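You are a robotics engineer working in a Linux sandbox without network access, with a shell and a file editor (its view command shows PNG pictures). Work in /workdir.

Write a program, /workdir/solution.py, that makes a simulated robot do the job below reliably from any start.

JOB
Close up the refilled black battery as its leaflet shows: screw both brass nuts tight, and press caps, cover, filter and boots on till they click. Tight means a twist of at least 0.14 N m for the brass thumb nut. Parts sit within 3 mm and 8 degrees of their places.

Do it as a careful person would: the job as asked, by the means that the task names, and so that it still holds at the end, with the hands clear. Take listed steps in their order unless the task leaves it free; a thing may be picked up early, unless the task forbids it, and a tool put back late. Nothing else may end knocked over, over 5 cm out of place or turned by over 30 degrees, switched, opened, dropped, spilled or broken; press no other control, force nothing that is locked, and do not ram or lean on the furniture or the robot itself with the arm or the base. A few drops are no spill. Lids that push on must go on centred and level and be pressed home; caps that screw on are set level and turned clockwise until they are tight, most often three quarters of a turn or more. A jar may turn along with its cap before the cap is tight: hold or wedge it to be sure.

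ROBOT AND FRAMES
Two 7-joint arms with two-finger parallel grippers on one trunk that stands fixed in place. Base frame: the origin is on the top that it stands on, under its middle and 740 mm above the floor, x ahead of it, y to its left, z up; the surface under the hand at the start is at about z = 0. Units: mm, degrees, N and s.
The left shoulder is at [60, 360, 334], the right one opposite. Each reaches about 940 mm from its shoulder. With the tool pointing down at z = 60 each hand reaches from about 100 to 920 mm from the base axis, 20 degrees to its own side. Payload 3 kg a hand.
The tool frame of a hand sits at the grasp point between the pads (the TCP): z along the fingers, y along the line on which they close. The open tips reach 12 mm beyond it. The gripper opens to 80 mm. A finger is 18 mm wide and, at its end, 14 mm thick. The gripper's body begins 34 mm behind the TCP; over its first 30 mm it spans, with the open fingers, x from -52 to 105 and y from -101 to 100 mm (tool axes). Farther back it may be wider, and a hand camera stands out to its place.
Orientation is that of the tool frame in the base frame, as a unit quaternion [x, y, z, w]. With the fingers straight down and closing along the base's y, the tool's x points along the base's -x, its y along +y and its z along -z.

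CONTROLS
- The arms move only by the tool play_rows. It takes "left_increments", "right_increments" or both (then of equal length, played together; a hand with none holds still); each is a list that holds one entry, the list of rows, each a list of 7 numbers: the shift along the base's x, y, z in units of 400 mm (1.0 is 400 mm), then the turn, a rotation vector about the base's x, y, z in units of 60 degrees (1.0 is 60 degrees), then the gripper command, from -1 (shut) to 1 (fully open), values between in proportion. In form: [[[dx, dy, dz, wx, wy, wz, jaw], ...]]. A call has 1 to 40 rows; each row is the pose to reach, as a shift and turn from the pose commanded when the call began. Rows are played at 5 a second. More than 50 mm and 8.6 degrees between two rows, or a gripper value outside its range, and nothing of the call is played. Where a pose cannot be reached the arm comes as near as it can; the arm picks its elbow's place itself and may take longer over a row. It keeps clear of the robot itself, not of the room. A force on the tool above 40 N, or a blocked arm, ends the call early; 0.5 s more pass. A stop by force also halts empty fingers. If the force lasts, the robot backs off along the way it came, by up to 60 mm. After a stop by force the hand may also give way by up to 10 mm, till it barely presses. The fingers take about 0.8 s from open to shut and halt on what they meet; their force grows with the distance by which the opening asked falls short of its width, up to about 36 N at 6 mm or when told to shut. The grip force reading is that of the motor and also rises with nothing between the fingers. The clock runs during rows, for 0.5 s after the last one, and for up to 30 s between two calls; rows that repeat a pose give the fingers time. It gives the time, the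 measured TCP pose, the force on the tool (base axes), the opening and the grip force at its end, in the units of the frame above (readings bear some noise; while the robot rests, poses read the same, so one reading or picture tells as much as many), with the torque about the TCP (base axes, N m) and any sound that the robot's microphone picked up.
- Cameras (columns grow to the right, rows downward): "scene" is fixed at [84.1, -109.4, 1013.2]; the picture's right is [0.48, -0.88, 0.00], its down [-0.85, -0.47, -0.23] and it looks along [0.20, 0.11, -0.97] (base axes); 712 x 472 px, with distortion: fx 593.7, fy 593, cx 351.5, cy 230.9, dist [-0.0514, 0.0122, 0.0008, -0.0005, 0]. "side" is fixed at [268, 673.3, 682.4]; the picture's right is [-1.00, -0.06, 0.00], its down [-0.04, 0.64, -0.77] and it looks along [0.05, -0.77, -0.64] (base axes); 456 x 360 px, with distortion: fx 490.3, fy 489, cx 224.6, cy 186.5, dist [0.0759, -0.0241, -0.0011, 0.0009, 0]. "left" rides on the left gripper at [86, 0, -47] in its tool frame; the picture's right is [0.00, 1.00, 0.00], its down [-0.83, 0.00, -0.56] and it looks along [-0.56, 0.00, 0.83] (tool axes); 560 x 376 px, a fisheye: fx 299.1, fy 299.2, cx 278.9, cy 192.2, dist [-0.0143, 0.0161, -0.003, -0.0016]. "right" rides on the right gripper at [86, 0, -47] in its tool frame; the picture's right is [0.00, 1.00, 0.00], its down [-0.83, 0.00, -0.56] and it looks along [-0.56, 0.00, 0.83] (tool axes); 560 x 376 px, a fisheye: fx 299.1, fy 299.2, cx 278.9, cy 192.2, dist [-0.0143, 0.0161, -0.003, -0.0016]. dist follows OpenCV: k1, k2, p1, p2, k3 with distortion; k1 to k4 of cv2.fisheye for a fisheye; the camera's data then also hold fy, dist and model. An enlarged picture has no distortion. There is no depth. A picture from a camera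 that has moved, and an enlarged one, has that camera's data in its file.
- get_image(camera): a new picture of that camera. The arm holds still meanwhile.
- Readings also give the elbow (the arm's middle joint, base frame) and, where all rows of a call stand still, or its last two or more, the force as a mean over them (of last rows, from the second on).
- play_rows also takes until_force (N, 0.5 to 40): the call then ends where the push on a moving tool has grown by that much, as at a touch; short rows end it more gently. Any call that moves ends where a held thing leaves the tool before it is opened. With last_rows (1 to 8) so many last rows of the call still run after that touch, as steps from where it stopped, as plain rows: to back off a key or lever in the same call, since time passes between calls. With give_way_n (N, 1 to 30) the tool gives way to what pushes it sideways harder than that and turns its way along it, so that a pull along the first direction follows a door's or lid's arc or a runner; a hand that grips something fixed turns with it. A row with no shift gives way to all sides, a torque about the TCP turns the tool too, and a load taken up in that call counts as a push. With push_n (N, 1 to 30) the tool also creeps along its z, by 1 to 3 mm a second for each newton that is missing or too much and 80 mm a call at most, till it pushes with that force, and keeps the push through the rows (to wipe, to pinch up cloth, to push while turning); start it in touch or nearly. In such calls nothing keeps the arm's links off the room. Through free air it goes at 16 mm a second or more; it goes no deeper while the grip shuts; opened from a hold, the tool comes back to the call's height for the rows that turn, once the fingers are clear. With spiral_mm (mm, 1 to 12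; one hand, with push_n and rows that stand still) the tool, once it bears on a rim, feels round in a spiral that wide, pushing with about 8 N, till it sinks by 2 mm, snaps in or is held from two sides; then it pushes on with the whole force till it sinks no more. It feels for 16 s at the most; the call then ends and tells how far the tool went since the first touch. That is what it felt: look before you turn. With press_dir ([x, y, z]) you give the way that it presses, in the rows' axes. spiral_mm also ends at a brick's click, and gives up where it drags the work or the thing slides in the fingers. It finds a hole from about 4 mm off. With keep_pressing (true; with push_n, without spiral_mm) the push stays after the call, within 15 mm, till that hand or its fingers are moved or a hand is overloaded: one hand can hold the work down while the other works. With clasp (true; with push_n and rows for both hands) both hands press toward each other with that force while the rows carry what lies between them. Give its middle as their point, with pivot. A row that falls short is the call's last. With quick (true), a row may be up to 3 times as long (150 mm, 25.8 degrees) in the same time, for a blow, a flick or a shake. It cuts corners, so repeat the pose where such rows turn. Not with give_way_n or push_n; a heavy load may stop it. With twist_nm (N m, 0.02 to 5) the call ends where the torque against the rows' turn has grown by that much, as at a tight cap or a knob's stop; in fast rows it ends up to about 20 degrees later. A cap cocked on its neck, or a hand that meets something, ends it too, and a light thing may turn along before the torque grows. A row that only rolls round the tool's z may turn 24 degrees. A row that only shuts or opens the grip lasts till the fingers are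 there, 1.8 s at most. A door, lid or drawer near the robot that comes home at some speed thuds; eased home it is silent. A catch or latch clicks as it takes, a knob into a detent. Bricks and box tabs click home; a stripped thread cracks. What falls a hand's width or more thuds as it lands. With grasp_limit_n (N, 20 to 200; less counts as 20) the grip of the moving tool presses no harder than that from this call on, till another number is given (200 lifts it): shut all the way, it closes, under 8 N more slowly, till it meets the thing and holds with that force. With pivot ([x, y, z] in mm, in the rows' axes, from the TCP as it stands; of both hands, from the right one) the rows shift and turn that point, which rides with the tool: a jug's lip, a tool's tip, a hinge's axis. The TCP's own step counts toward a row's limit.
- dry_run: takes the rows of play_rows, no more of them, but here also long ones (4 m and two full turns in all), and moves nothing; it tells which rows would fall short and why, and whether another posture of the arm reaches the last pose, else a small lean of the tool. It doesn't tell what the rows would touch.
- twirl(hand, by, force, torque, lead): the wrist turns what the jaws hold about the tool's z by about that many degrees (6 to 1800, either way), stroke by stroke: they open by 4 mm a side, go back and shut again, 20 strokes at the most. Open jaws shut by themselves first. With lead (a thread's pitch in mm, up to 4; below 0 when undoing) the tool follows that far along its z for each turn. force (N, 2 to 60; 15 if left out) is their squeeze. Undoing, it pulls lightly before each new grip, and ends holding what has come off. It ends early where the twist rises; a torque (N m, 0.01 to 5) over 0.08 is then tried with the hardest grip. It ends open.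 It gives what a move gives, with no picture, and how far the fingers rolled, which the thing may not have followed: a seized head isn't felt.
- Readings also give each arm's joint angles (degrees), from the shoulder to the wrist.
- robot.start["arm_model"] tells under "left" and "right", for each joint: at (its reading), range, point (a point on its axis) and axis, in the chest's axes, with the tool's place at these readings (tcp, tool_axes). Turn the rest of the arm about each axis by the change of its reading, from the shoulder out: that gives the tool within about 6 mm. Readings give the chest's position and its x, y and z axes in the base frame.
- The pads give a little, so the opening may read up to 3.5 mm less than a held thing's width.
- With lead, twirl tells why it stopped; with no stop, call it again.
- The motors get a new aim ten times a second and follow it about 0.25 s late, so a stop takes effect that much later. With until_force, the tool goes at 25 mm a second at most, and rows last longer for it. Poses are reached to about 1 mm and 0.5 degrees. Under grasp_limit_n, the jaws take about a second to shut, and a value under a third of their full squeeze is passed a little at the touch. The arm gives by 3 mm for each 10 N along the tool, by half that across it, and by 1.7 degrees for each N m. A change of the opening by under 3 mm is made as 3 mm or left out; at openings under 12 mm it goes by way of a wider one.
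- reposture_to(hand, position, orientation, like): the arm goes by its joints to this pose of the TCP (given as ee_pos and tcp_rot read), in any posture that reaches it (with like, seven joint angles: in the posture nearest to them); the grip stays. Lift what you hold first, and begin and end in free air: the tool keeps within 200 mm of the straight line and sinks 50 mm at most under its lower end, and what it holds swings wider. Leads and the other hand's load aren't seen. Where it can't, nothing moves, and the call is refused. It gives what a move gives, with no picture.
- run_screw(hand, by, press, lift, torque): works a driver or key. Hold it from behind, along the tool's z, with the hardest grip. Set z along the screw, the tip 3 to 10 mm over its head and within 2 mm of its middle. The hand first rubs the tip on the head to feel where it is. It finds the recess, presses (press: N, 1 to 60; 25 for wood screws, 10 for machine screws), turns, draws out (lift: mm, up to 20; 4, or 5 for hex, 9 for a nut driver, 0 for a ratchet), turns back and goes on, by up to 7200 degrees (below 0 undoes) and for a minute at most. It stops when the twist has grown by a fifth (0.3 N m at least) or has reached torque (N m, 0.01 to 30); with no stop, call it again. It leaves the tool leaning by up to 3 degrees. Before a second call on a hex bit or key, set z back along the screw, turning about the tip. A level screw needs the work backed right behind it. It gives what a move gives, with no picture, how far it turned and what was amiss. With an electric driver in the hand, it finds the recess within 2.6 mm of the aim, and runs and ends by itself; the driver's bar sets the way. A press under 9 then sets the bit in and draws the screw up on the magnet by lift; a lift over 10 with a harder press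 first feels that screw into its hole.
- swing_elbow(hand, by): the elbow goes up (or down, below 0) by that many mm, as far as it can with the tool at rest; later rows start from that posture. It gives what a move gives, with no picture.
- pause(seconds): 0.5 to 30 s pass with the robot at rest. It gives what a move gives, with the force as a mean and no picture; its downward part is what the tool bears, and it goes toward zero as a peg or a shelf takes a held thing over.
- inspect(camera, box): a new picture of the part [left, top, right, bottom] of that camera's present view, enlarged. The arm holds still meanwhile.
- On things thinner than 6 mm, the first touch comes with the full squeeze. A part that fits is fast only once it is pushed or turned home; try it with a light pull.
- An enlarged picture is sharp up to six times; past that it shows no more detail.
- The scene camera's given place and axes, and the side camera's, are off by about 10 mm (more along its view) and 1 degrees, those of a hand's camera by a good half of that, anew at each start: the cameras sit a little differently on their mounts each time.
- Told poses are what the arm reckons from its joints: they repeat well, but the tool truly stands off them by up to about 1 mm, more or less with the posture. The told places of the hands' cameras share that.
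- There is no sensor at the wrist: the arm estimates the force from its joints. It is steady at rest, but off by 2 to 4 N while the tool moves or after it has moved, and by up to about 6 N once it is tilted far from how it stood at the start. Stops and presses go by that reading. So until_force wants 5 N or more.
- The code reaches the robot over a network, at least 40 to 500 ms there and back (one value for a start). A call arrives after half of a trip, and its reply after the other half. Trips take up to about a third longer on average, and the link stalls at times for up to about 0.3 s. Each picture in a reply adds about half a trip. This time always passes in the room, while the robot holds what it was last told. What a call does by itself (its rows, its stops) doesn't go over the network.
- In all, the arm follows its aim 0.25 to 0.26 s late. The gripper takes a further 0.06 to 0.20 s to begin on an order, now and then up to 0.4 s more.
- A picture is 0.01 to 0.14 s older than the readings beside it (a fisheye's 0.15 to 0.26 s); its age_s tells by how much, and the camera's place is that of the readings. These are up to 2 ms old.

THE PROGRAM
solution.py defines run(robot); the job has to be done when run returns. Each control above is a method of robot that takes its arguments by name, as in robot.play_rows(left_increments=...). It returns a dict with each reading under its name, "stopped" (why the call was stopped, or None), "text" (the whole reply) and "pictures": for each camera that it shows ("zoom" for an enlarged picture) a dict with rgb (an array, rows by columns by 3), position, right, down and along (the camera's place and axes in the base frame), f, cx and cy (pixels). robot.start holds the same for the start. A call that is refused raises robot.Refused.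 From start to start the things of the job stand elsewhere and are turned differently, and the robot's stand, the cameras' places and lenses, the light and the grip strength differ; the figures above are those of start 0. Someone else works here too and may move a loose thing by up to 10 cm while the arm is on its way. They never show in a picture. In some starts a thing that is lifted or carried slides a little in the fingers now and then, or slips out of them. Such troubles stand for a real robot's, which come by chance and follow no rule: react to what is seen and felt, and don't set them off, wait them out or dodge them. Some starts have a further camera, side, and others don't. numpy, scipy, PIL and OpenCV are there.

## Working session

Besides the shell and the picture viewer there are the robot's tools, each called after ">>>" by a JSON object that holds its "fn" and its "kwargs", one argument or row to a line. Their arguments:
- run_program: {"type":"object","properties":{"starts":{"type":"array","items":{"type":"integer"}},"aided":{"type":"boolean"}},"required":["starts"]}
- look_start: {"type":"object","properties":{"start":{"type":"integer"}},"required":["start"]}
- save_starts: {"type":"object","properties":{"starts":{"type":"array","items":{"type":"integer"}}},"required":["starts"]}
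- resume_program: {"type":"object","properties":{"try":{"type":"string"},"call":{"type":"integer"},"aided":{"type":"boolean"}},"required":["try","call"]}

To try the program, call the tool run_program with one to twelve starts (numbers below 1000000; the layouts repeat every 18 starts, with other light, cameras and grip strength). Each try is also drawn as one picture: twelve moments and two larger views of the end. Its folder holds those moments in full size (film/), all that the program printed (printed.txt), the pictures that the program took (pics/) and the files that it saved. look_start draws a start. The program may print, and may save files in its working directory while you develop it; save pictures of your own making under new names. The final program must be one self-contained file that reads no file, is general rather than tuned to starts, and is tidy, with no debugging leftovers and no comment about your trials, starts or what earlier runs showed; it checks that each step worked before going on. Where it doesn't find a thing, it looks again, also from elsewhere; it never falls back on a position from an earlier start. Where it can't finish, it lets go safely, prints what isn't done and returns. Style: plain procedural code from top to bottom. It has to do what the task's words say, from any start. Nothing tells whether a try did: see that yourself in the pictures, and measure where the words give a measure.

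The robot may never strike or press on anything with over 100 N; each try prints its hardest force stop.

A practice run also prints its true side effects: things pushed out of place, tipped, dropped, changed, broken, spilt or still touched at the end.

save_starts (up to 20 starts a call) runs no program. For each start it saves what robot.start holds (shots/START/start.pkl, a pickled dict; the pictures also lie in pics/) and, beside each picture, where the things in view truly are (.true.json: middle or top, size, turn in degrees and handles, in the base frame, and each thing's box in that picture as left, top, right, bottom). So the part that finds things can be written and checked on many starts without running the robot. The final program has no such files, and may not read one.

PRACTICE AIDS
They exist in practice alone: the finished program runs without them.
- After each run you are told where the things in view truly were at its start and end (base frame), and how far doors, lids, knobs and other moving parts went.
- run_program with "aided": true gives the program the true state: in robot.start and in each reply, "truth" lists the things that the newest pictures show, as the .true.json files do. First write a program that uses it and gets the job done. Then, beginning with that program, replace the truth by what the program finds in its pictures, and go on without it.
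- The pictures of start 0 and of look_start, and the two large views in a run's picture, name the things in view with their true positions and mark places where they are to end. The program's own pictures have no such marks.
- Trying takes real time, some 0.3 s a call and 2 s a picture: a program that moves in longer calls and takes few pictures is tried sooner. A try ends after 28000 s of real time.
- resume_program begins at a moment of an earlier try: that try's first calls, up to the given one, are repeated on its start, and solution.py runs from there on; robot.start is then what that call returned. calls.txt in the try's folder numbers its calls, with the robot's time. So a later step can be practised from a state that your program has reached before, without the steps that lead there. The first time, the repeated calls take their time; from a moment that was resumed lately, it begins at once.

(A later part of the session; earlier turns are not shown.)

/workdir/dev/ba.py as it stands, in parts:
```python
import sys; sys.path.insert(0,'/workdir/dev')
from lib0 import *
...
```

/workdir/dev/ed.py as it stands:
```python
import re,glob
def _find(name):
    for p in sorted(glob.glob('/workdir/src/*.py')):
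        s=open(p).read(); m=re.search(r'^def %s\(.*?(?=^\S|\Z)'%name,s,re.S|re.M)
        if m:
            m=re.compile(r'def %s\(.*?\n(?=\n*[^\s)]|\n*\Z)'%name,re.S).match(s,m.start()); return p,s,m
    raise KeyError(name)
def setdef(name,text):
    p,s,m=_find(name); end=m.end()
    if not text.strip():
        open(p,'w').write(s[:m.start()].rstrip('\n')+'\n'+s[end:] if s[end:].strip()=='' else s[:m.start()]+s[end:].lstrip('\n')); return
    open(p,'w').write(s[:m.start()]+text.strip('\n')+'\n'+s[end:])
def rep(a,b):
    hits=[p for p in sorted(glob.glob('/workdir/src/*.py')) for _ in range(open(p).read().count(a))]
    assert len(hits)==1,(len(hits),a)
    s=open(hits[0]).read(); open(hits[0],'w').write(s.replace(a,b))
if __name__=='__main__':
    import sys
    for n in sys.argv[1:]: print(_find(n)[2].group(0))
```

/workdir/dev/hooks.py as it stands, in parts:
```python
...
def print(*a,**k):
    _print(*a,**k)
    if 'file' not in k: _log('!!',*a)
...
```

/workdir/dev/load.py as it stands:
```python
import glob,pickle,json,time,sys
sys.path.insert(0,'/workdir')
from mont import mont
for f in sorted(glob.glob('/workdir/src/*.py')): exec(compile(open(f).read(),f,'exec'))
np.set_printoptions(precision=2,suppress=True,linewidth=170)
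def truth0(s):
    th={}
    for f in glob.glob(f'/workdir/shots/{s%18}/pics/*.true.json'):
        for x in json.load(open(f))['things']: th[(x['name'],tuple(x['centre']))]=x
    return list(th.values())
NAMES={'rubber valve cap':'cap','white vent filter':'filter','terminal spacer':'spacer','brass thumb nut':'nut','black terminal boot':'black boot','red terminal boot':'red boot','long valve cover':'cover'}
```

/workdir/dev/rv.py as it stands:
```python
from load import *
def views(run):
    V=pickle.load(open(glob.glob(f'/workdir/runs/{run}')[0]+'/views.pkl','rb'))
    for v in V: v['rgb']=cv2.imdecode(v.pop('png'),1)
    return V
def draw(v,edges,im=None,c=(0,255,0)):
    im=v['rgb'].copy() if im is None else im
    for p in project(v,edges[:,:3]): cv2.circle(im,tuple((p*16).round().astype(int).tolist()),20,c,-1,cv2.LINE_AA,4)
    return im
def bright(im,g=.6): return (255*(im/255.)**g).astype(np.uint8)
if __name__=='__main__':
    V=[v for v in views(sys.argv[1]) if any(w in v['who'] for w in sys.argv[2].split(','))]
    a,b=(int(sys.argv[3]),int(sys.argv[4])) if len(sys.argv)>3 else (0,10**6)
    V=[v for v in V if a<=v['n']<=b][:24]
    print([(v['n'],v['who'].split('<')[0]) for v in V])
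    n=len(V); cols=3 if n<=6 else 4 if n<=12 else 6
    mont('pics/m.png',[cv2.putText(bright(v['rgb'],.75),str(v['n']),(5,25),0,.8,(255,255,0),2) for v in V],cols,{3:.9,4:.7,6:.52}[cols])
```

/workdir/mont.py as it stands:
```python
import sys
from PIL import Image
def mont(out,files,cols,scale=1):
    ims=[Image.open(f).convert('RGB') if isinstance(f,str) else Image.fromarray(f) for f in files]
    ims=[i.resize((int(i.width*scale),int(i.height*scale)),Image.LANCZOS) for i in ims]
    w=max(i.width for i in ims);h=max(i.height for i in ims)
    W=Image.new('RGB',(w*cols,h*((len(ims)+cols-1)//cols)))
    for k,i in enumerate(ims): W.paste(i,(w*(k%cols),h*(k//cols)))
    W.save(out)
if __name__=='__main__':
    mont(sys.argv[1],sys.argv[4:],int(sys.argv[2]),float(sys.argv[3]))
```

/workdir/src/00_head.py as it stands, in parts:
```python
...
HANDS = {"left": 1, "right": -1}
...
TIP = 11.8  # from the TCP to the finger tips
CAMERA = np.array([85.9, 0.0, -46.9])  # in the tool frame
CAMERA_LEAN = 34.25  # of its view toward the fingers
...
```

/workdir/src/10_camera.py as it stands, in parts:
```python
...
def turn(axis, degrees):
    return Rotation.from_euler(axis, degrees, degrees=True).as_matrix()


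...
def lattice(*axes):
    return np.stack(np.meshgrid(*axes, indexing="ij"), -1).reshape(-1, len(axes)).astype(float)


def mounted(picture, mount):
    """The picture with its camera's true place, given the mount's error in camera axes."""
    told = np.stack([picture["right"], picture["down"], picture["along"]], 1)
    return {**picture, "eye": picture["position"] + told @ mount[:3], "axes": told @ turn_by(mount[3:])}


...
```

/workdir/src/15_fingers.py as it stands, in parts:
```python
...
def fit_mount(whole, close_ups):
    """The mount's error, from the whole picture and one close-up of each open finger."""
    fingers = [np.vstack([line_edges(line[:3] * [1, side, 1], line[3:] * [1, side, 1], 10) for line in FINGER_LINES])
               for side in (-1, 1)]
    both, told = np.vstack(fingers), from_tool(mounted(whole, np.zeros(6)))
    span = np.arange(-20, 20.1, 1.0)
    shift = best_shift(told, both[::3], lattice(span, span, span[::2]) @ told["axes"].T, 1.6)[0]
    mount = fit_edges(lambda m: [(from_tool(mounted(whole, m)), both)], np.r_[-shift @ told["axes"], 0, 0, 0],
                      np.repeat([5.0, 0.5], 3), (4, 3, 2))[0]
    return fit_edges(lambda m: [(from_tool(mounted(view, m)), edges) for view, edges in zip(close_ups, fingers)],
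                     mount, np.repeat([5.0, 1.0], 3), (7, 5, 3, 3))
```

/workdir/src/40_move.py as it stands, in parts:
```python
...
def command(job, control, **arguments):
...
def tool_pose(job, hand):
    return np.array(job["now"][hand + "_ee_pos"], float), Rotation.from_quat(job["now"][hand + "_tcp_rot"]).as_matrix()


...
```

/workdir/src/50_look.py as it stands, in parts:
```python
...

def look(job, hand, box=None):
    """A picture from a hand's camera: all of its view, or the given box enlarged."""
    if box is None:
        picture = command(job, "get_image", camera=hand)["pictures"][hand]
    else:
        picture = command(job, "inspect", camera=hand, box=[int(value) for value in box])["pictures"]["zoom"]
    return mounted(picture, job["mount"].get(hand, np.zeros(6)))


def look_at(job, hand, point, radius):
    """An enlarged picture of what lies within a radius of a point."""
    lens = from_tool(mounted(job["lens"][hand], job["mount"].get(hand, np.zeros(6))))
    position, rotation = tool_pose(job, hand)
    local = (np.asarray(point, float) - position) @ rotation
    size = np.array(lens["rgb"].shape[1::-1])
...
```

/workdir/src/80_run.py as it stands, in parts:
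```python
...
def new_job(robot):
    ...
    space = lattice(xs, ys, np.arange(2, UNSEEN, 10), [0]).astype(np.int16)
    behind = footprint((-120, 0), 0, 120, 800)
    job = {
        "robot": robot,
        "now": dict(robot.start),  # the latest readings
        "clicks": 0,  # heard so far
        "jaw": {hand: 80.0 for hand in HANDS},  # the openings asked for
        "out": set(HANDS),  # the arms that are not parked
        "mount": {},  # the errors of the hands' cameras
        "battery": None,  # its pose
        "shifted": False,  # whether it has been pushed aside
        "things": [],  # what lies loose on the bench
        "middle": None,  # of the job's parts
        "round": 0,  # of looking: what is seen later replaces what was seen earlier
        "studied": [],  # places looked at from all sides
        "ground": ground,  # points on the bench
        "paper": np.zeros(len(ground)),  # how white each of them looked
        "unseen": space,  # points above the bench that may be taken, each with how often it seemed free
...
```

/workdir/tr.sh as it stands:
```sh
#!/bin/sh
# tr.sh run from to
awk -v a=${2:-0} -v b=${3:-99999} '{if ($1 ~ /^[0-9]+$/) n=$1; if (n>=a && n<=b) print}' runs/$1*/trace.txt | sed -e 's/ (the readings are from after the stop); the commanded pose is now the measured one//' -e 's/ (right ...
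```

View /workdir/pics/m.png

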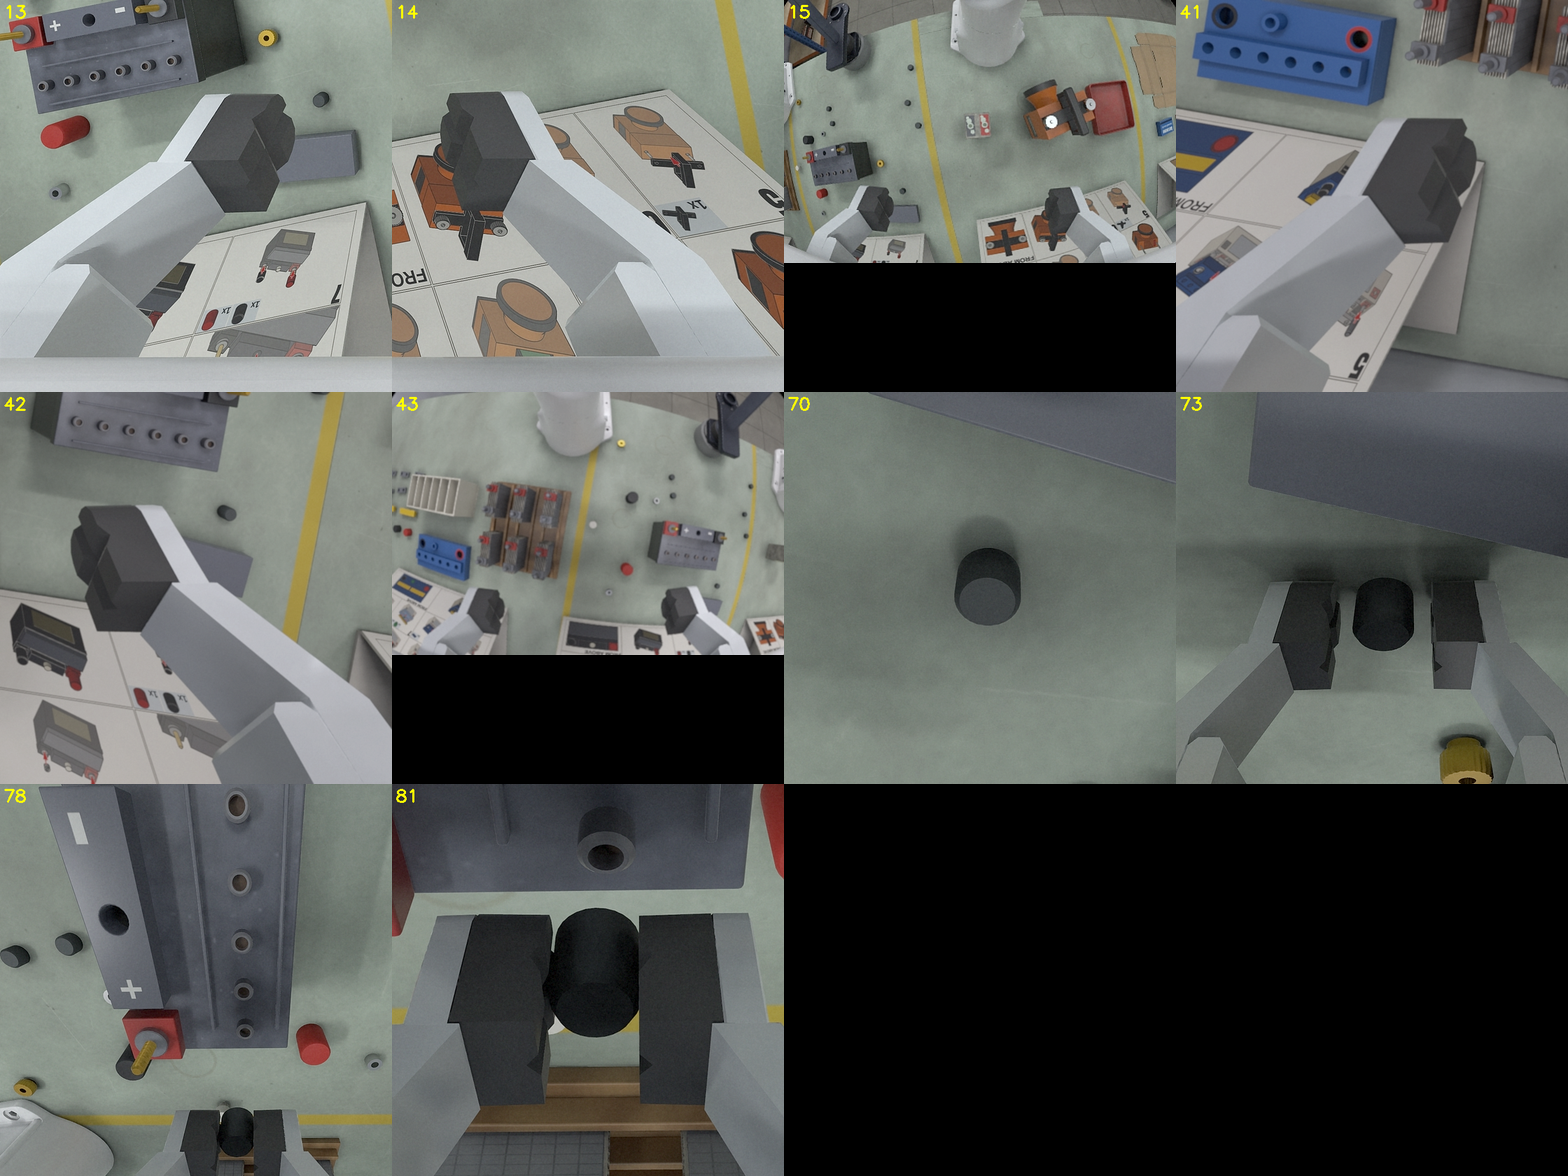

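```bash
cd /workdir && cat > dev/u1.py <<'EOF'
from rv import *
V=views('032_start70')
for v in V:
    p,R=v['tool']
    if v['who'].split('<')[0] in('calibrate','sight','measure_hold','sight_battery','new_job'):
        ax=np.stack([v['right'],v['down'],v['along']],1)
        print(v['n'],v['hand'],v['who'].split('<')[0],((v['position']-p)@R).round(2),(R.T@np.array(v['along'])).round(4),(R.T@np.array(v['right'])).round(4),round(v['f'],1),round(v['cx'],1),round(v['cy'],1),v['rgb'].shape, round(np.degrees(np.arctan2(-R[0,1],R[1,1]))),v.get('age_s'))
ims=[]
C=[v for v in V if v['who'].startswith('calibrate')]
for v in C:
    print(v.get('dist'),v.get('fy'))
EOF
python3 dev/u1.py; grep -h "chose" runs/031_start70/trace.txt | sed -n 11,13p; grep -h "chose" runs/032_start70/trace.txt | sed -n 11,13p
```

```text
1 left new_job [ 88.2  -0.3 -45.1] [-0.56 -0.    0.83] [-0.  1. -0.] 299.1 278.9 192.2 (376, 560, 3) 0 0.206
2 right new_job [ 86.3  -0.1 -47. ] [-0.56  0.    0.83] [-0.  1. -0.] 299.1 278.9 192.2 (376, 560, 3) 0 0.21
13 left calibrate [ 88.13   0.02 -45.27] [-0.56  0.    0.83] [-0.  1. -0.] 628.6 705.6 -41.9 (560, 560, 3) -10 0.197
14 left calibrate [ 88.13   0.02 -45.27] [-0.56  0.    0.83] [-0.  1. -0.] 631.5 -144.9 -42.8 (560, 560, 3) -10 0.203
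15 left calibrate [ 88.13   0.02 -45.27] [-0.56  0.    0.83] [-0.  1. -0.] 299.1 278.9 192.2 (376, 560, 3) -10 0.19
41 right calibrate [ 86.11   0.51 -46.87] [-0.56  0.    0.83] [-0.  1. -0.] 628.6 705.6 -41.9 (560, 560, 3) 11 0.216
42 right calibrate [ 86.11   0.51 -46.87] [-0.56  0.    0.83] [-0.  1. -0.] 631.5 -144.9 -42.8 (560, 560, 3) 11 0.202
43 right calibrate [ 86.11   0.51 -46.87] [-0.56  0.    0.83] [-0.  1. -0.] 299.1 278.9 192.2 (376, 560, 3) 11 0.199
70 left sight [ 88.16  -0.06 -45.16] [-0.56 -0.    0.83] [-0.  1.  0.] 990.9 325.6 328.7 (560, 560, 3) -168 0.19
73 left sight [ 88.14  -0.43 -45.19] [-0.56  0.    0.83] [ 0.  1. -0.] 575.0 332.2 110.5 (560, 560, 3) -168 0.199
78 left sight_battery [ 88.06  -0.31 -45.08] [-0.56 -0.    0.83] [0. 1. 0.] 388.9 361.9 357.3 (560, 560, 3) -90 0.21
81 left measure_hold [ 88.15  -0.42 -45.  ] [-0.56 -0.    0.83] [0. 1. 0.] 1010.9 352.3 -94.6 (560, 560, 3) -90 0.207
None None
None None
[-0.01  0.02 -0.   -0.  ] 299.2
None None
None None
[-0.01  0.02 -0.   -0.  ] 299.2
  chose (0.6, 'left', [384.0, 85.0, 15.0, 0.0, 0.0], [14, 12, 24, 151, -13, 19, 50])
  chose (1.0, 'left', [310.0, -123.0, 97.0, -90.0, 0.0], [18, 20, 44, 128, -22, 40, -12])
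  chose (0.5, 'left', [311.0, -120.0, 92.0, -90.0, 0.0], [19, 20, 43, 128, -22, 39, -12])
  chose (0.6, 'left', [385.0, 86.0, 15.0, -168.0, 0.0], [40, 10, 0, 151, 0, 19, -128])
  chose (1.0, 'left', [310.0, -122.0, 97.0, -90.0, 0.0], [61, 14, 2, 129, 0, 37, -27])
```

>>> {"fn": "save_starts", "kwargs": {
  "starts": [52,70,100,101,102,103,104,105,106,107,108,109,110,111,112,113,114,115,116,117]
}}

```text
shots/52: start.pkl, pics/000_scene.true.json, pics/000_right.true.json, pics/000_left.true.json, pics/000_side.true.json
shots/70: start.pkl, pics/000_scene.true.json, pics/000_right.true.json, pics/000_left.true.json, pics/000_side.true.json
shots/100: start.pkl, pics/000_scene.true.json, pics/000_right.true.json, pics/000_left.true.json, pics/000_side.true.json
shots/101: start.pkl, pics/000_scene.true.json, pics/000_right.true.json, pics/000_left.true.json, pics/000_side.true.json
shots/102: start.pkl, pics/000_scene.true.json, pics/000_right.true.json, pics/000_left.true.json, pics/000_side.true.json
shots/103: start.pkl, pics/000_scene.true.json, pics/000_right.true.json, pics/000_left.true.json, pics/000_side.true.json
shots/104: start.pkl, pics/000_scene.true.json, pics/000_right.true.json, pics/000_left.true.json, pics/000_side.true.json
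shots/105: start.pkl, pics/000_scene.true.json, pics/000_right.true.json, pics/000_left.true.json, pics/000_side.true.json
shots/106: start.pkl, pics/000_scene.true.json, pics/000_right.true.json, pics/000_left.true.json, pics/000_side.true.json
shots/107: start.pkl, pics/000_scene.true.json, pics/000_right.true.json, pics/000_left.true.json, pics/000_side.true.json
shots/108: start.pkl, pics/000_scene.true.json, pics/000_right.true.json, pics/000_left.true.json, pics/000_side.true.json
shots/109: start.pkl, pics/000_scene.true.json, pics/000_right.true.json, pics/000_left.true.json, pics/000_side.true.json
shots/110: start.pkl, pics/000_scene.true.json, pics/000_right.true.json, pics/000_left.true.json, pics/000_side.true.json
shots/111: start.pkl, pics/000_scene.true.json, pics/000_right.true.json, pics/000_left.true.json, pics/000_side.true.json
shots/112: start.pkl, pics/000_scene.true.json, pics/000_right.true.json, pics/000_left.true.json, pics/000_side.true.json
shots/113: start.pkl, pics/000_scene.true.json, pics/000_right.true.json, pics/000_left.true.json, pics/000_side.true.json
shots/114: start.pkl, pics/000_scene.true.json, pics/000_right.true.json, pics/000_left.true.json, pics/000_side.true.json
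shots/115: start.pkl, pics/000_scene.true.json, pics/000_right.true.json, pics/000_left.true.json, pics/000_side.true.json
shots/116: start.pkl, pics/000_scene.true.json, pics/000_right.true.json, pics/000_left.true.json, pics/000_side.true.json
shots/117: start.pkl, pics/000_scene.true.json, pics/000_right.true.json, pics/000_left.true.json, pics/000_side.true.json
```

```bash
cd /workdir && cat > dev/u2.py <<'EOF'
from load import *
import os
for d in sorted(glob.glob('/workdir/shots/*'),key=lambda s:int(s.split('/')[-1])):
    s=pickle.load(open(d+'/start.pkl','rb')); o=[]
    for h in HANDS:
        if h not in s['pictures']: o.append('none'); continue
        v=s['pictures'][h]; p=np.array(s[h+'_ee_pos']); R=Rotation.from_quat(s[h+'_tcp_rot']).as_matrix()
        Rc=np.stack([-np.array(v["down"]), v["right"], v["along"]], 1) @ turn("y", CAMERA_LEAN)
        o+= [((v['position']-p)@R-CAMERA).round(1).tolist(), Rotation.from_matrix(R.T@Rc).as_rotvec(degrees=True).round(1).tolist(), round(v['f']), v['rgb'].shape[1]]
    print(d.split('/')[-1],*o, s['chest position'])
EOF
python3 dev/u2.py | sed 's/, /,/g;s/-0.0/0/g;s/0\.0/0/g'
```

```text
0 [-0.6,-0.2,-0.2] [-0.1,0,0] 299 560 [0.4,-0.1,0.1] [-0.1,0.1,0] 299 560 [0,0,334.2]
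1 [-0.3,0,0.1] [0,0,0] 299 560 [0.5,0,0.1] [0,0,0] 299 560 [-0.1,0.1,334.0]
2 [0.5,-0.2,0.4] [0,0.1,0] 299 560 [0.4,0.2,-0.1] [0,0,0] 299 560 [0,0,334.0]
3 [-0.4,-0.1,-0.1] [0.1,-0.1,0.1] 299 560 [0.4,0.3,0] [0.1,-0.1,0.1] 299 560 [-0.1,-0.1,334.0]
4 [-0.4,-0.1,-0.1] [0.1,0,0] 299 560 [0.4,0.2,0] [0.1,0,0] 299 560 [0,0,334.2]
5 [-0.3,0.4,0] [0,0.1,0.2] 299 560 [0.2,0.3,0.2] [0,0.1,0.1] 299 560 [0,-0.1,334.0]
6 [-0.4,-0.4,-0.2] [0,0,0] 299 560 [0.5,0.2,0.3] [0,0,0] 299 560 [-0.2,0,334.1]
7 [-0.5,-0.2,0] [0,0,0] 299 560 [0.5,0.4,-0.3] [-0.1,0.1,0] 299 560 [0,-0.1,334.0]
8 [-0.2,0.2,0] [0,0.1,0.1] 299 560 [0.4,0.4,-0.2] [-0.1,0.1,0.1] 299 560 [-0.1,0,334.0]
9 [-0.2,0.1,-0.1] [0,0.2,0] 299 560 [0.4,0.4,0.1] [0,0.2,0] 299 560 [0,0,334.1]
10 [-0.5,-0.2,-0.2] [0,0.1,0] 299 560 [4.6,0.5,2.9] [0,0.1,0] 299 560 [0,-0.1,334.0]
11 [-0.4,-0.4,0] [0,0.1,0] 299 560 [0.4,0.1,0.1] [0,0,0] 299 560 [0,-0.1,334.1]
12 [-0.2,0.4,-0.1] [0.1,-0.1,0] 299 560 [0.3,0.1,-0.1] [0,0,-0.1] 299 560 [0.1,0,333.8]
13 [-0.2,-0.2,-0.1] [0,0,-0.1] 299 560 [0.5,0.2,0.1] [0.1,0,-0.1] 299 560 [0,0.1,334.1]
14 [-0.2,0,-0.1] [0.1,-0.1,-0.1] 299 560 [0.4,0.2,-0.3] [0,0,-0.1] 299 560 [0.1,0,334.0]
15 [-0.6,0.3,0.2] [0.1,0.1,-0.1] 299 560 [0.3,0.2,0] [0,0.1,0] 299 560 [0,-0.1,333.9]
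16 [-0.2,0.1,-0.1] [0,0,0.1] 299 560 [0.5,0.3,0.1] [0,0,0.1] 299 560 [-0.1,-0.1,334.0]
17 [-0.4,0,-0.1] [0.1,-0.1,0] 299 560 [0.3,0.3,-0.2] [0.1,0,0] 299 560 [-0.1,0,334.0]
52 [-0.3,0.1,-0.4] [-0.1,0.1,0] 299 560 [0.4,0.4,0] [-0.1,0,-0.1] 299 560 [0.2,0,333.8]
70 [2.2,-0.2,1.8] [0,0.2,0] 299 560 [0.4,0,-0.1] [0,0.1,0] 299 560 [0,0,334.0]
100 [-0.5,-0.1,-0.3] [0,0.1,0.1] 299 560 [0.4,0.4,0] [-0.1,0.1,0] 299 560 [0.2,-0.2,334.0]
101 [-0.6,0,-0.2] [0.1,0.1,0.1] 299 560 [0.2,0.4,0.1] [0,0,-0.1] 299 560 [0.1,0,334.0]
102 [-0.3,0,0.1] [0,0,-0.1] 299 560 [0.5,-0.2,0.1] [0,0,-0.1] 299 560 [0,0.1,334.1]
103 [-0.2,-0.4,0.2] [0,0,-0.1] 299 560 [0.4,0.4,-0.2] [0.1,0,-0.1] 299 560 [0,0.1,334.0]
104 [-0.1,0.2,-0.1] [-0.1,0,0] 299 560 [0.3,0.2,0] [-0.1,0,-0.1] 299 560 [0,0.1,334.0]
105 [-0.4,-0.3,0] [-0.1,0,-0.1] 299 560 [0.3,0.2,0.3] [0,0,0] 299 560 [0.1,0.2,334.2]
106 [-0.4,-0.4,-0.1] [-0.1,0,0] 299 560 [0.3,0.2,0] [-0.1,0,0] 299 560 [0,0,334.1]
107 [-0.3,-0.1,-0.1] [0,0,0] 299 560 [0.4,0.3,-0.1] [0,0.1,0] 299 560 [0.1,0,334.2]
108 [-0.5,-0.1,-0.2] [0.1,0,0] 299 560 [3.2,0.3,1.9] [0.1,0,0] 299 560 [0,0.1,333.8]
109 [-0.4,0.2,-0.3] [0.1,0.1,0.1] 299 560 [0.2,0,0] [0.1,0.1,0.1] 299 560 [-0.1,0.1,334.0]
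110 [-0.5,-0.4,0] [0,0,0.1] 299 560 [0.4,0.1,-0.1] [0,0,0] 299 560 [0.2,0,333.9]
111 [-0.1,0.1,0.1] [0,0.1,0] 299 560 [0.5,0.2,0] [-0.1,0.1,0] 299 560 [0,0,334.0]
112 [-0.4,0.1,0.2] [0.1,0,0] 299 560 [-3.6,0.3,5.7] [0.1,0.1,0] 299 560 [0.2,0.1,334.2]
113 [-0.3,0,0.3] [-0.1,0.1,0] 299 560 [0.6,0.4,0] [-0.1,0.1,0] 299 560 [0.1,0.1,333.9]
114 [-0.3,-0.1,-0.2] [0,0.1,0] 299 560 [0.3,0.3,0.1] [0,0.1,0] 299 560 [-0.1,-0.1,333.9]
115 [-0.5,-0.1,-0.4] [0.1,0,-0.1] 299 560 [0.2,0.3,-0.2] [0,0,-0.1] 299 560 [-0.1,-0.2,334.2]
116 [-0.4,-0.3,-0.1] [-0.1,-0.1,0] 299 560 [0.7,0.2,0.1] [-0.1,0,0] 299 560 [0.1,-0.1,334.1]
117 [-0.7,0,-0.4] [0.1,0.1,0] 299 560 [0.3,0.3,0] [0,0,0] 299 560 [0,-0.1,334.1]
```

```bash
cd /workdir && ls runs/*/views.pkl | tail -8; cat > dev/u3.py <<'EOF'
from rv import *
for run in sys.argv[1:]:
    V=pickle.load(open(f'/workdir/runs/{run}/views.pkl','rb'))
    for h in HANDS:
        A=[];B=[];C=[]
        for v in V:
            if v['hand']!=h: continue
            p,R=v['tool']
            Rc=np.stack([-np.array(v["down"]), v["right"], v["along"]], 1) @ turn("y", CAMERA_LEAN)
            A.append((v['position']-p)@R);B.append((v['position']-p)@Rc);C.append(Rotation.from_matrix(R.T@Rc).as_rotvec(degrees=True))
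        print(run,h,len(A),np.median(A,0).round(2),np.std(A,0).round(2),'|',np.median(B,0).round(2),np.std(B,0).round(2),'|',np.mean(C,0).round(2),np.std(C,0).round(2),'first',B[0].round(2))
print(V[3]['position'],V[3]['right'],V[3]['tool'][0])
EOF
python3 dev/u3.py 032_start70 $(ls runs/*/views.pkl | tail -4 | head -3| cut -d/ -f2)
```

```text
runs/030_start59/views.pkl
runs/030_start60/views.pkl
runs/030_start61/views.pkl
runs/031_start66/views.pkl
runs/031_start68/views.pkl
runs/031_start69/views.pkl
runs/031_start75/views.pkl
runs/032_start70/views.pkl
032_start70 left 18 [ 88.12  -0.14 -45.23] [0.09 0.18 0.09] | [ 88.22  -0.27 -44.99] [0.1  0.17 0.15] | [0.02 0.13 0.03] [0.07 0.12 0.04] first [ 88.35  -0.32 -44.8 ]
032_start70 right 14 [ 86.16   0.4  -46.87] [0.15 0.31 0.07] | [ 86.29   0.42 -46.72] [0.15 0.26 0.09] | [-0.09  0.12  0.04] [0.03 0.04 0.04] first [ 86.42  -0.1  -46.78]
031_start68 left 48 [ 85.56  -0.06 -46.98] [0.14 0.19 0.14] | [ 85.56  -0.01 -46.98] [0.13 0.17 0.14] | [-0.04  0.02 -0.04] [0.05 0.06 0.05] first [ 85.76   0.13 -46.98]
031_start68 right 41 [ 86.22   0.23 -46.92] [0.13 0.17 0.15] | [ 86.21   0.23 -46.9 ] [0.13 0.14 0.13] | [ 0.05 -0.01 -0.02] [0.05 0.05 0.04] first [ 86.21   0.13 -47.07]
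031_start69 left 28 [ 85.53  -0.1  -47.12] [0.16 0.21 0.28] | [ 85.61  -0.18 -46.99] [0.15 0.17 0.23] | [0.1  0.09 0.03] [0.04 0.08 0.06] first [ 85.78   0.07 -47.25]
031_start69 right 88 [ 86.25   0.27 -46.86] [0.15 0.16 0.16] | [ 86.32   0.3  -46.75] [0.15 0.17 0.18] | [-0.04  0.1  -0.01] [0.07 0.09 0.04] first [ 86.29   0.31 -46.33]
031_start75 left 79 [ 85.5   -0.06 -46.99] [0.14 0.18 0.17] | [ 85.52  -0.12 -46.96] [0.14 0.15 0.14] | [-0.02  0.02  0.05] [0.04 0.04 0.04] first [ 85.3   -0.38 -47.1 ]
031_start75 right 39 [ 86.27   0.26 -46.83] [0.19 0.15 0.13] | [ 86.26   0.24 -46.79] [0.19 0.13 0.13] | [-0.02  0.03  0.04] [0.05 0.04 0.04] first [ 86.02   0.01 -46.97]
[278.1 289.8 480. ] [0.18 0.98 0.  ] [322.3 281.9 393.2]
```

```bash
cd /workdir && python3 - <<'EOF'
import sys; sys.path.insert(0,'/workdir/dev')
from ed import *
setdef('look','''def look(job, hand, box=None):
    """A picture from a hand's camera: all of its view, or the given box enlarged.

    The camera's place is counted from its usual seat on the hand, wherever the robot reckons it to be.
    """
    if box is None:
        picture = command(job, "get_image", camera=hand)["pictures"][hand]
    else:
        picture = command(job, "inspect", camera=hand, box=[int(value) for value in box])["pictures"]["zoom"]
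    position, rotation = tool_pose(job, hand)
    job["seats"][hand].append((picture["position"] - position) @ rotation)
    usual = picture["position"] + rotation @ (CAMERA - np.median(job["seats"][hand], 0))
    return mounted({**picture, "position": usual}, job["mount"].get(hand, np.zeros(6)))
''')
rep('''        "mount": {},  # the errors of the hands' cameras
''','''        "seats": {hand: [] for hand in HANDS},  # the told places of the hands' cameras, in the tool frame
        "mount": {},  # the errors of their mounts
''')
rep("lattice(span, span, span[::2])","lattice(span, span, 1.3 * span[::2])")
rep("CAMERA = np.array([85.9, 0.0, -46.9])  # in the tool frame","CAMERA = np.array([85.9, 0.0, -46.9])  # its usual seat in the tool frame")
EOF
grep -n "LIMIT\|limit" runs/031_start80/trace.txt | cut -c1-200; cat runs/031_start80/printed.txt
```

```text
336:356 574.0 take_posture<park reposture_to r [583.3, -83.3, 387.4] F [-0.4, 0.5, -1.0] Tz -0.09 w 22.8 0.1  stopped (right hand): the force on the tool passed its limit at 68 N (the readings are fro
373:398 645.7 take_posture<park reposture_to r [588.8, -160.0, 420.9] F [-3.1, -0.4, -0.5] Tz -0.06 w 23.0 0.0  stopped (right hand): the force on the tool passed its limit at 154 N (the readings are 
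cap: the cap does not go onto its place
cap: the cap rests otherwise than it seemed from afar
cap: the cap slipped out of the fingers
cap: stopped in row 3 (left hand): the arm was blocked (arm near the other arm); the commanded pose is now the measured one
The battery is closed up.
```

```bash
cd /workdir && ./tr.sh 031_start80 335 402 190 | cut -c1-200; python3 dev/ed.py put_down free_spots
```

```text
335 529.6 pick_up<move_part  r [241.0,224.1,86.2] F [-0.6,-2.3,-0.7] Tz -0.13 w 22.6 0.0  
  sight cap [241.2 225.2] 0.94
337 536.9 lower<pick_up  r [242.6,224.5,25.2] F [-1.0,-3.1,2.0] Tz -0.22 w 22.6 0.0  
338 538.5 lower<pick_up  r [241.8,224.6,16.0] F [0.0,-3.0,0.7] Tz -0.15 w 22.6 0.1  
339 539.9 pick_up<move_part  r [241.9,224.6,16.1] F [-0.1,-2.1,1.6] Tz -0.14 w 11.7 5.2  
340 541.5 pick_up<move_part  r [241.8,223.7,55.9] F [0.6,-0.9,-0.6] Tz -0.11 w 11.7 5.1  
342 558.7 travel<put_down  r [307.4,138.1,51.0] F [-4.3,-1.3,1.1] Tz 0.19 w 11.7 5.4  
343 559.6 travel<put_down swing_elbow r [307.4,138.0,51.0] F [-4.4,-1.4,1.1] Tz 0.2 w 11.7 4.1 {'by': 150} right hand out of reach,approached as far as the arm can: row 1
  chose (-9.0,'right',[308.0,138.0,15.0,120.0,50.0],[79,47,-6,94,-30,79,-30])
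344 561.8 put_down<move_part  r [308.0,137.3,22.8] F [-3.3,-1.0,2.3] Tz 0.15 w 11.7 4.8  
345 564.8 put_down<move_part  r [308.3,137.3,14.9] F [-2.8,-1.4,0.9] Tz 0.02 w 11.7 4.7  
346 566.0 let_go<put_down  r [307.8,137.5,15.0] F [-2.6,0.1,0.8] Tz -0.03 w 22.8 0.1  
347 568.2 put_down<move_part  r [307.8,137.5,15.0] F [-2.4,0.1,0.8] Tz -0.04 w 22.8 0.0  
349 569.8 put_down<move_part  r [308.0,137.3,95.0] F [-2.0,-0.8,0.4] Tz 0.06 w 22.8 0.1  
350   dry r  row 2 (row 2: the arm would meet the other arm; short by 14.0 mm and 0.0 degrees; another posture of the arm reaches the last pose)
351   dry r  row 2,3,4,5,6,7,8,9,10 (row 2: the arm would meet the other arm; short by 14.0 mm and 0.0 degrees; another posture of the arm reaches the last pose)
352   dry r  row 2 (row 2: the arm would meet the other arm; short by 14.0 mm and 0.0 degrees; another posture of the arm reaches the last pose)
353   dry r  row 2 (row 2: the arm would meet the other arm; short by 14.0 mm and 0.0 degrees; another posture of the arm reaches the last pose)
354   dry r  row 2 (row 2: the arm would meet the other arm; short by 14.0 mm and 0.0 degrees; another posture of the arm reaches the last pose)
355   dry r  row 9,10,11,12 (row 9: the arm would meet the other arm; short by 44.0 mm and 0.0 degrees; another posture of the arm reaches the last pose)
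356 574.0 take_posture<park reposture_to r [583.3,-83.3,387.4] F [-0.4,0.5,-1.0] Tz -0.09 w 22.8 0.1  stopped: the force on the tool passed its limit at 68 N
357 577.3 take_posture<limber reposture_to l [439.9,399.7,399.6] F [2.0,0.2,0.3] Tz 0.16 w 80.1 0.0  
359 581.3 travel<look_down  l [349.5,115.4,333.6] F [1.1,1.9,2.1] Tz 0.46 w 80.1 0.1  
  chose (0.4,'left',[349.0,115.0,333.0,-25.0,34.0],[15,-8,20,125,8,96,8])
  chose None
364 592.2 take_posture<park  l [439.7,400.2,400.2] F [0.1,-0.7,0.5] Tz 0.18 w 80.1 0.0  
365 595.5 take_posture<park reposture_to l [506.0,480.4,706.6] F [-0.4,-0.2,1.6] Tz 0.25 w 80.1 0.0  
366 598.2 take_posture<limber reposture_to r [439.6,-400.6,399.8] F [-3.0,0.4,-0.7] Tz -0.2 w 22.8 0.0  
368 603.1 travel<move_part  r [347.7,-4.8,256.5] F [-1.1,-1.6,-0.6] Tz -0.08 w 22.8 0.0  
369 605.9 travel<move_part  r [316.7,127.0,86.5] F [-1.9,-1.3,-0.6] Tz -0.14 w 22.8 0.1  
  chose (-10.7,'right',[316.0,127.0,16.0,120.0,-26.0],[52,24,9,130,55,23,-111])
370 607.0 pick_up<move_part  r [316.7,127.0,86.6] F [-2.2,-1.4,-0.4] Tz -0.15 w 22.8 0.0  
  sight cap [312.1 129.8] 0.86
372 614.2 lower<pick_up  r [315.3,124.5,25.3] F [-1.1,-0.7,-0.3] Tz -0.11 w 22.8 0.0  
373 616.0 lower<pick_up  r [316.0,124.7,16.6] F [-4.0,-2.1,0.7] Tz -0.27 w 22.8 0.1  
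374 617.4 pick_up<move_part  r [315.5,124.5,16.7] F [-1.0,-1.3,0.7] Tz -0.16 w 11.9 4.8  
375 619.0 pick_up<move_part  r [314.9,125.0,56.7] F [0.2,-1.3,-1.0] Tz -0.03 w 11.9 3.7  
377 624.2 travel<put_down  r [306.9,124.2,50.6] F [-1.9,1.2,1.1] Tz 0.03 w 11.9 4.4  
378 625.7 travel<put_down swing_elbow r [306.9,124.6,50.9] F [-2.8,-0.9,0.3] Tz 0.02 w 11.9 3.7 {'by': 150} right hand out of reach,approached as far as the arm can: row 1
379 626.9 travel<put_down  r [306.8,124.4,50.6] F [-2.8,-1.0,0.2] Tz 0.02 w 11.9 4.4  
380 627.8 travel<put_down swing_elbow r [306.8,124.4,50.6] F [-3.2,-0.6,0.5] Tz 0.03 w 11.9 4.5 {'by': 150} right hand out of reach,approached as far as the arm can: row 1
  chose (0.6,'right',[307.0,124.0,15.0,120.0,50.0],[82,45,-9,98,-28,77,-30])
381 630.0 put_down<move_part  r [306.4,124.1,23.0] F [-3.2,0.1,1.1] Tz 0.25 w 11.9 3.7  
382 633.1 put_down<move_part  r [306.6,124.5,15.7] F [-3.0,-0.3,3.7] Tz 0.09 w 11.9 4.9  
383 634.3 let_go<put_down  r [306.5,124.5,14.7] F [-3.4,0.2,2.5] Tz 0.1 w 23.0 0.1  
384 636.5 put_down<move_part  r [306.5,124.6,14.7] F [-3.1,0.0,2.3] Tz 0.11 w 23.0 0.1  
386 638.0 put_down<move_part  r [305.9,124.6,94.9] F [-4.7,-1.0,0.8] Tz 0.2 w 23.0 0.1  
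388 640.6 travel<look_down  r [306.6,124.8,124.1] F [-2.7,-0.5,-1.3] Tz 0.15 w 23.0 0.1  row 3: the arm was blocked (arm near the other arm); the commanded pose is now the measured one
!! cap: row 3: the arm was blocked (arm near the other arm); the commanded pose is now the measured one
389   dry r  row 1,2 (row 1: the arm would meet the other arm; short by 9.0 mm and 0.0 degrees; no clear posture reaches the last pose from here; it does with the tool turned by [-13.
390   dry r  row 1 (row 1: the arm would meet the other arm; short by 11.0 mm and 0.0 degrees; no clear posture reaches the last pose from here; it does with the tool turned by [5.0,-
392 642.1 recover  r [306.2,124.8,129.0] F [-4.3,-1.1,-0.8] Tz 0.23 w 23.0 0.0  
393   dry r  row 1,2,3,4,5,6,7,8,9,10,11,12,13,14,15,16,17,18,19,20,21 (row 1: the arm would meet the other arm; short by 9.0 mm and 0.0 degrees; another posture of
394   dry r  row 1 (row 1: the arm would meet the other arm; short by 9.0 mm and 0.0 degrees; another posture of the arm reaches the last pose)
395   dry r  row 1 (row 1: the arm would meet the other arm; short by 9.0 mm and 0.0 degrees; another posture of the arm reaches the last pose)
396   dry r  row 1 (row 1: the arm would meet the other arm; short by 9.0 mm and 0.0 degrees; another posture of the arm reaches the last pose)
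397   dry r  row 8,9,10,11,12 (row 8: the arm would meet the other arm; short by 24.0 mm and 0.0 degrees; another posture of the arm reaches the last pose)
398 645.7 take_posture<park reposture_to r [588.8,-160.0,420.9] F [-3.1,-0.4,-0.5] Tz -0.06 w 23.0 0.0  stopped: the force on the tool passed its limit at 154 N
399 648.8 take_posture<limber reposture_to l [440.1,400.5,399.9] F [0.4,1.9,0.6] Tz 0.12 w 80.1 0.0  
401 652.8 travel<look_down  l [269.2,184.8,333.2] F [4.0,2.6,1.0] Tz 0.51 w 80.1 0.1  
  chose (0.4,'left',[270.0,185.0,333.0,-25.0,34.0],[16,-28,18,143,10,98,2])
  battery [ 55.31 159.78  -2.63 239.52] 0.96 125
def put_down(job, keep_clear=None):
    """Leave the held part on a free spot, from which it can be taken straight from above or tipped up further."""
    held = job["held"]
    hand, kind, lean = held["hand"], held["kind"], held["tilt"] - held["release"]
    length, width, height = thing_block(held)
    level = length * abs(np.sin(np.radians(lean))) + max(0, -height * np.cos(np.radians(lean)))
    heights = height_map(job)
    maps, fingers, here = padded_maps(heights), finger_points(open_width(kind)), stance_of(job, hand)
    options = []
    for (spot, cost), heading in itertools.product(free_spots(job, hand, heights, keep_clear), range(0, 360, 15)):
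        stance = holding_stance(held, [*spot, level], wrist_heading(hand, spot, heading))
        stance[2] = max(stance[2], below_tcp(stance[4]) + 1.5, lowest_level(stance[4]))
        thing = {"kind": kind, "at": spot, "lean": abs(90 * round(lean / 90)), "score": 0.0,
                 "heading": heading + 180 * (lean < -45) + 90 * held["across"], "round": job["round"]}
        cost += strain(hand, stance) + 2 * crowding(maps, hand, stance, fingers) + abs(stance[3] - here[3]) / 90
        if np.isfinite(cost) and not maps[5][footprint(spot, heading, length, width)].any():
            if thing["lean"] == 90:
                cost += min((option[0] for option in grip_options(thing, maps, HANDS, TIPPING[:1])), default=30)
            options.append((cost, hand, [raised(stance, 35), stance], thing))
    chosen = go_first_reachable(job, options, 40)
    if not chosen:
        raise Setback(f"there is no free spot for the {kind}")
    _, _, (above, stance), thing = chosen
    follow(job, hand, [raised(stance, 8)], 5.0, until_force=8)
    follow(job, hand, [stance], 0.8, until_force=6)
    let_go(job)
    stand(job, hand, 8)
    job["things"].append(thing)
    rise(job, hand, above[2] + 45)
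    look_again(job, thing["at"])

def free_spots(job, hand, heights, keep_clear):
    """Spots on the bench with room around them, near the hand and within easy reach, each with its cost."""
    spots = lattice(range(160, 461, 15), job["middle"][1] + np.arange(-270, 271, 15))
    free, roomy = (sample(ndimage.distance_transform_edt(heights <= low) * CELL, map_cells(spots)) for low in (0, 35))
    here, takers = stance_of(job, hand), fitters(job)
    costs = [apart(spot, here) / 100 + max(0, 55 - gap) / 4 + max(0, 120 - room) / 12
             + min(strain(other, np.array([*spot, 20, bearing(other, spot), 0])) for other in takers)
             + strain(hand, np.array([*spot, 20, bearing(hand, spot), 0])) / 2
             + (max(0, 160 - apart(spot, keep_clear)) / 5 if keep_clear is not None else 0)
             if gap > 28 else np.inf for spot, gap, room in zip(spots, free, roomy)]
    return [(spots[index], costs[index]) for index in np.argsort(costs)[:80:2]]
```

```bash
cd /workdir && grep -n -E "^ *(355|356|397|398)\b" runs/031_start80/calls.txt | cut -c1-600; sed -n 336p runs/031_start80/trace.txt; cat dev/kin.py; cat shots/8/pics/000_scene.true.json | python3 -c "
import json,sys
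d=json.load(sys.stdin); d=d if isinstance(d,list) else d.get('things',d)
for t in d:
    if 'leaf' in str(t.get('name')) or t.get('size',[0,0,0])[2]>150: print(t)"
```

```text
355:355 570.8 s dry_run
356:356 574.0 s reposture_to
397:397 643.0 s dry_run
398:398 645.7 s reposture_to
356 574.0 take_posture<park reposture_to r [583.3, -83.3, 387.4] F [-0.4, 0.5, -1.0] Tz -0.09 w 22.8 0.1  stopped (right hand): the force on the tool passed its limit at 68 N (the readings are from after the stop); the commanded pose is now the measured one
from load import *
M=pickle.load(open('/workdir/shots/8/start.pkl','rb'))['arm_model']
def fk(hand,q,full=False):
    m=M[hand]; R=np.eye(3); t=np.zeros(3); P=[];A=[]
    for a,p,ax,qq in zip(m['at'],m['point'],m['axis'],q):
        p=np.array(p); P.append(R@p+t+[0,0,334.2]); A.append(R@unit(np.array(ax)))
        r=turn_by(unit(np.array(ax))*(qq-a)); t=t+R@(p-r@p); R=R@r
    pos=R@m['tcp']+t+[0,0,334.2]; rot=R@np.array(m['tool_axes']).T
    return (pos,rot,np.array(P),np.array(A)) if full else (pos,rot)
def ik(hand,stance,like,w=.02):
    lo,hi=np.array(M[hand]['range']).T
    def res(q):
        p,r=fk(hand,q); return np.r_[p-stance[:3],3*Rotation.from_matrix(r@attitude(stance).T).as_rotvec(degrees=True),w*(q-like)]
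    s=least_squares(res,np.clip(like,lo+1,hi-1),bounds=(lo,hi)); return s.x,np.linalg.norm(s.fun[:6])
if __name__=='__main__':
    for rest in ([420,520,560,24,0],[480,470,520,15,0],[470,450,540,13,0]):
      for like in ([-24,-25,0,105,0,100,0],[-90,15,80,100,-15,85,0],[-110,15,100,100,-15,85,0]):
        q,e=ik('left',np.array(rest,float),np.array(like,float)); print(rest,q.round(),round(e,1),fk('left',q,1)[2][3].round(),fk('right',q)[0].round())
{'name': 'leaflet', 'centre': [539.0, 177.0, 133.0], 'size': [420.0, 193.0, 265.0], 'yaw': -91.0, 'tilt': 0, 'foot_top_z': [0.0, 265.0], 'box': [407, 206, 600, 479]}
```

View /workdir/runs/031_start80/film.png

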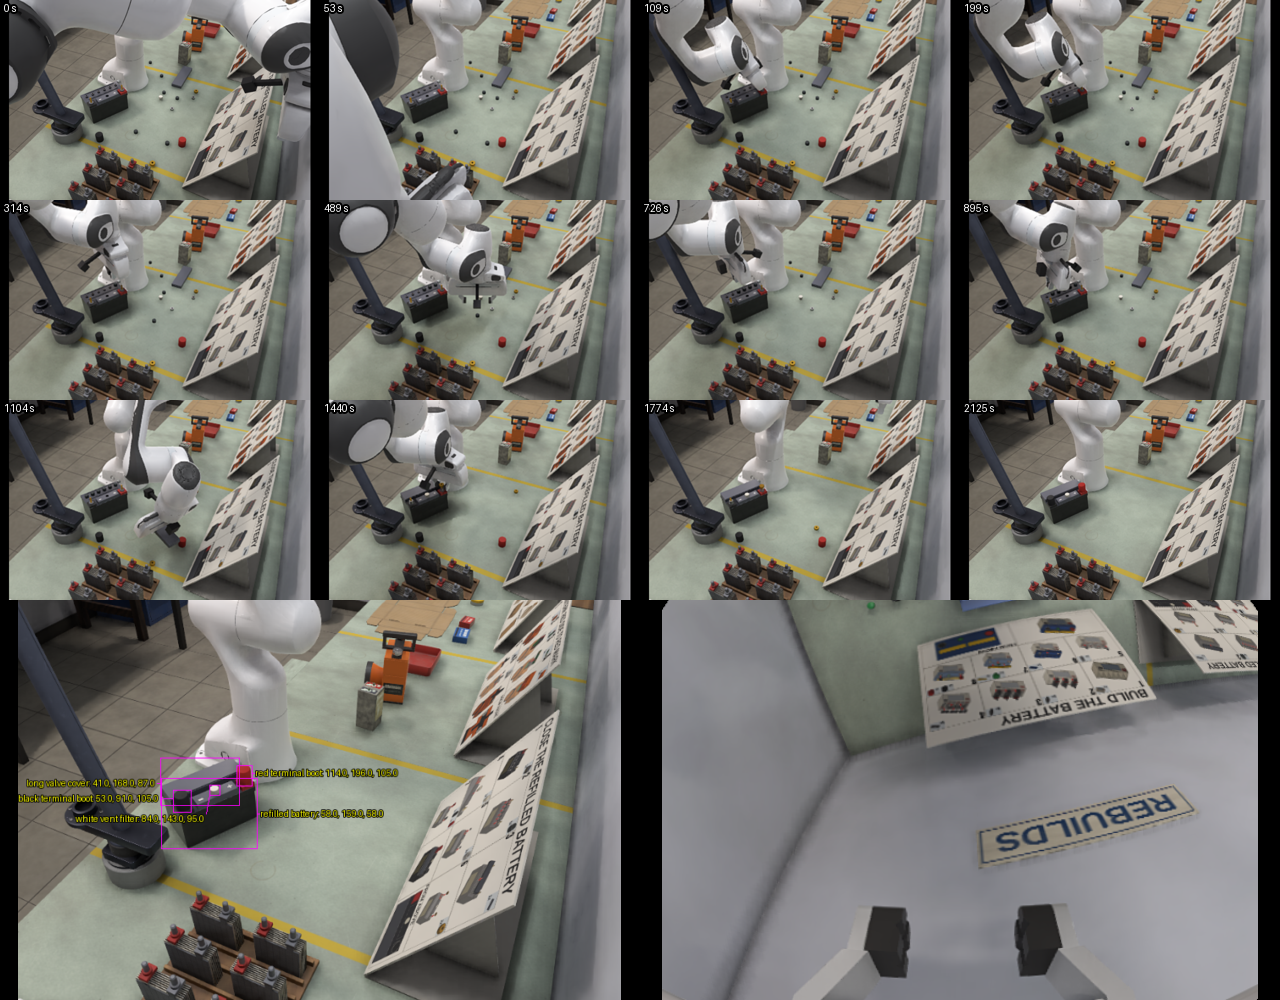

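```bash
cd /workdir && cat > dev/u4.py <<'EOF'
import glob,re,collections,sys
import numpy as np
C=collections.Counter()
for f in sorted(sum((glob.glob(f'/workdir/runs/{p}*/trace.txt') for p in sys.argv[1:]),[])):
    last={}; dry=[]
    for l in open(f):
        m=re.match(r'(\d+) ([\d.]+) (\S*) (\S*) ([lr]) \[([^\]]*)\]',l)
        if re.match(r'\d+   dry',l): dry.append(re.sub(r'.*\(row \d+: ','',l)[:45].strip())
        if 'REFUSED' in l: print(f.split('/')[-2],l[:200])
        if m:
            p=np.array(eval(m[6]))
            if m[4]=='reposture_to':
                q=last.get(m[5],np.zeros(3)).copy(); q[1]=abs(q[1])
                k='side' if np.linalg.norm(q-[440,400,400])<15 else 'park' if np.linalg.norm(q-[506,480,706])<15 else 'mid' if np.linalg.norm(q-[360,0,380])<15 else 'other'
                C[k,m[3]]+=1
                if k in('other','mid'): print(f.split('/')[-2],m[1],m[3][13:],m[5],last.get(m[5],q).round(),dry[-3:][:1], 'STOP' if 'stopped' in l else '')
            last[m[5]]=p; dry=[] if m[3].startswith('take_posture') is False or m[4] else dry
print(C)
EOF
python3 dev/u4.py 028 030 031 | cut -c1-170
```

```text
028_start43 228 limber r [220. 270.  54.] ['the arm would meet the other arm; short by 9.'] 
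028_start51 492 limber r [ 86. -96. 300.] ["the arm would meet the robot's body; short by"] 
031_start69 545 limber r [ 88. -96. 300.] ["the arm would meet the robot's body; short by"] 
031_start80 356 park r [308. 137.  95.] ['the arm would meet the other arm; short by 14'] STOP
031_start80 366 limber r [583. -83. 387.] [] 
031_start80 398 park r [306. 125. 129.] ['the arm would meet the other arm; short by 9.'] STOP
031_start80 409 limber r [ 589. -160.  421.] [] 
Counter({('side', 'take_posture<park'): 352, ('park', 'take_posture<limber'): 286, ('side', 'take_posture<limber'): 30, ('other', 'take_posture<limber'): 5, ('other', 'ta
```

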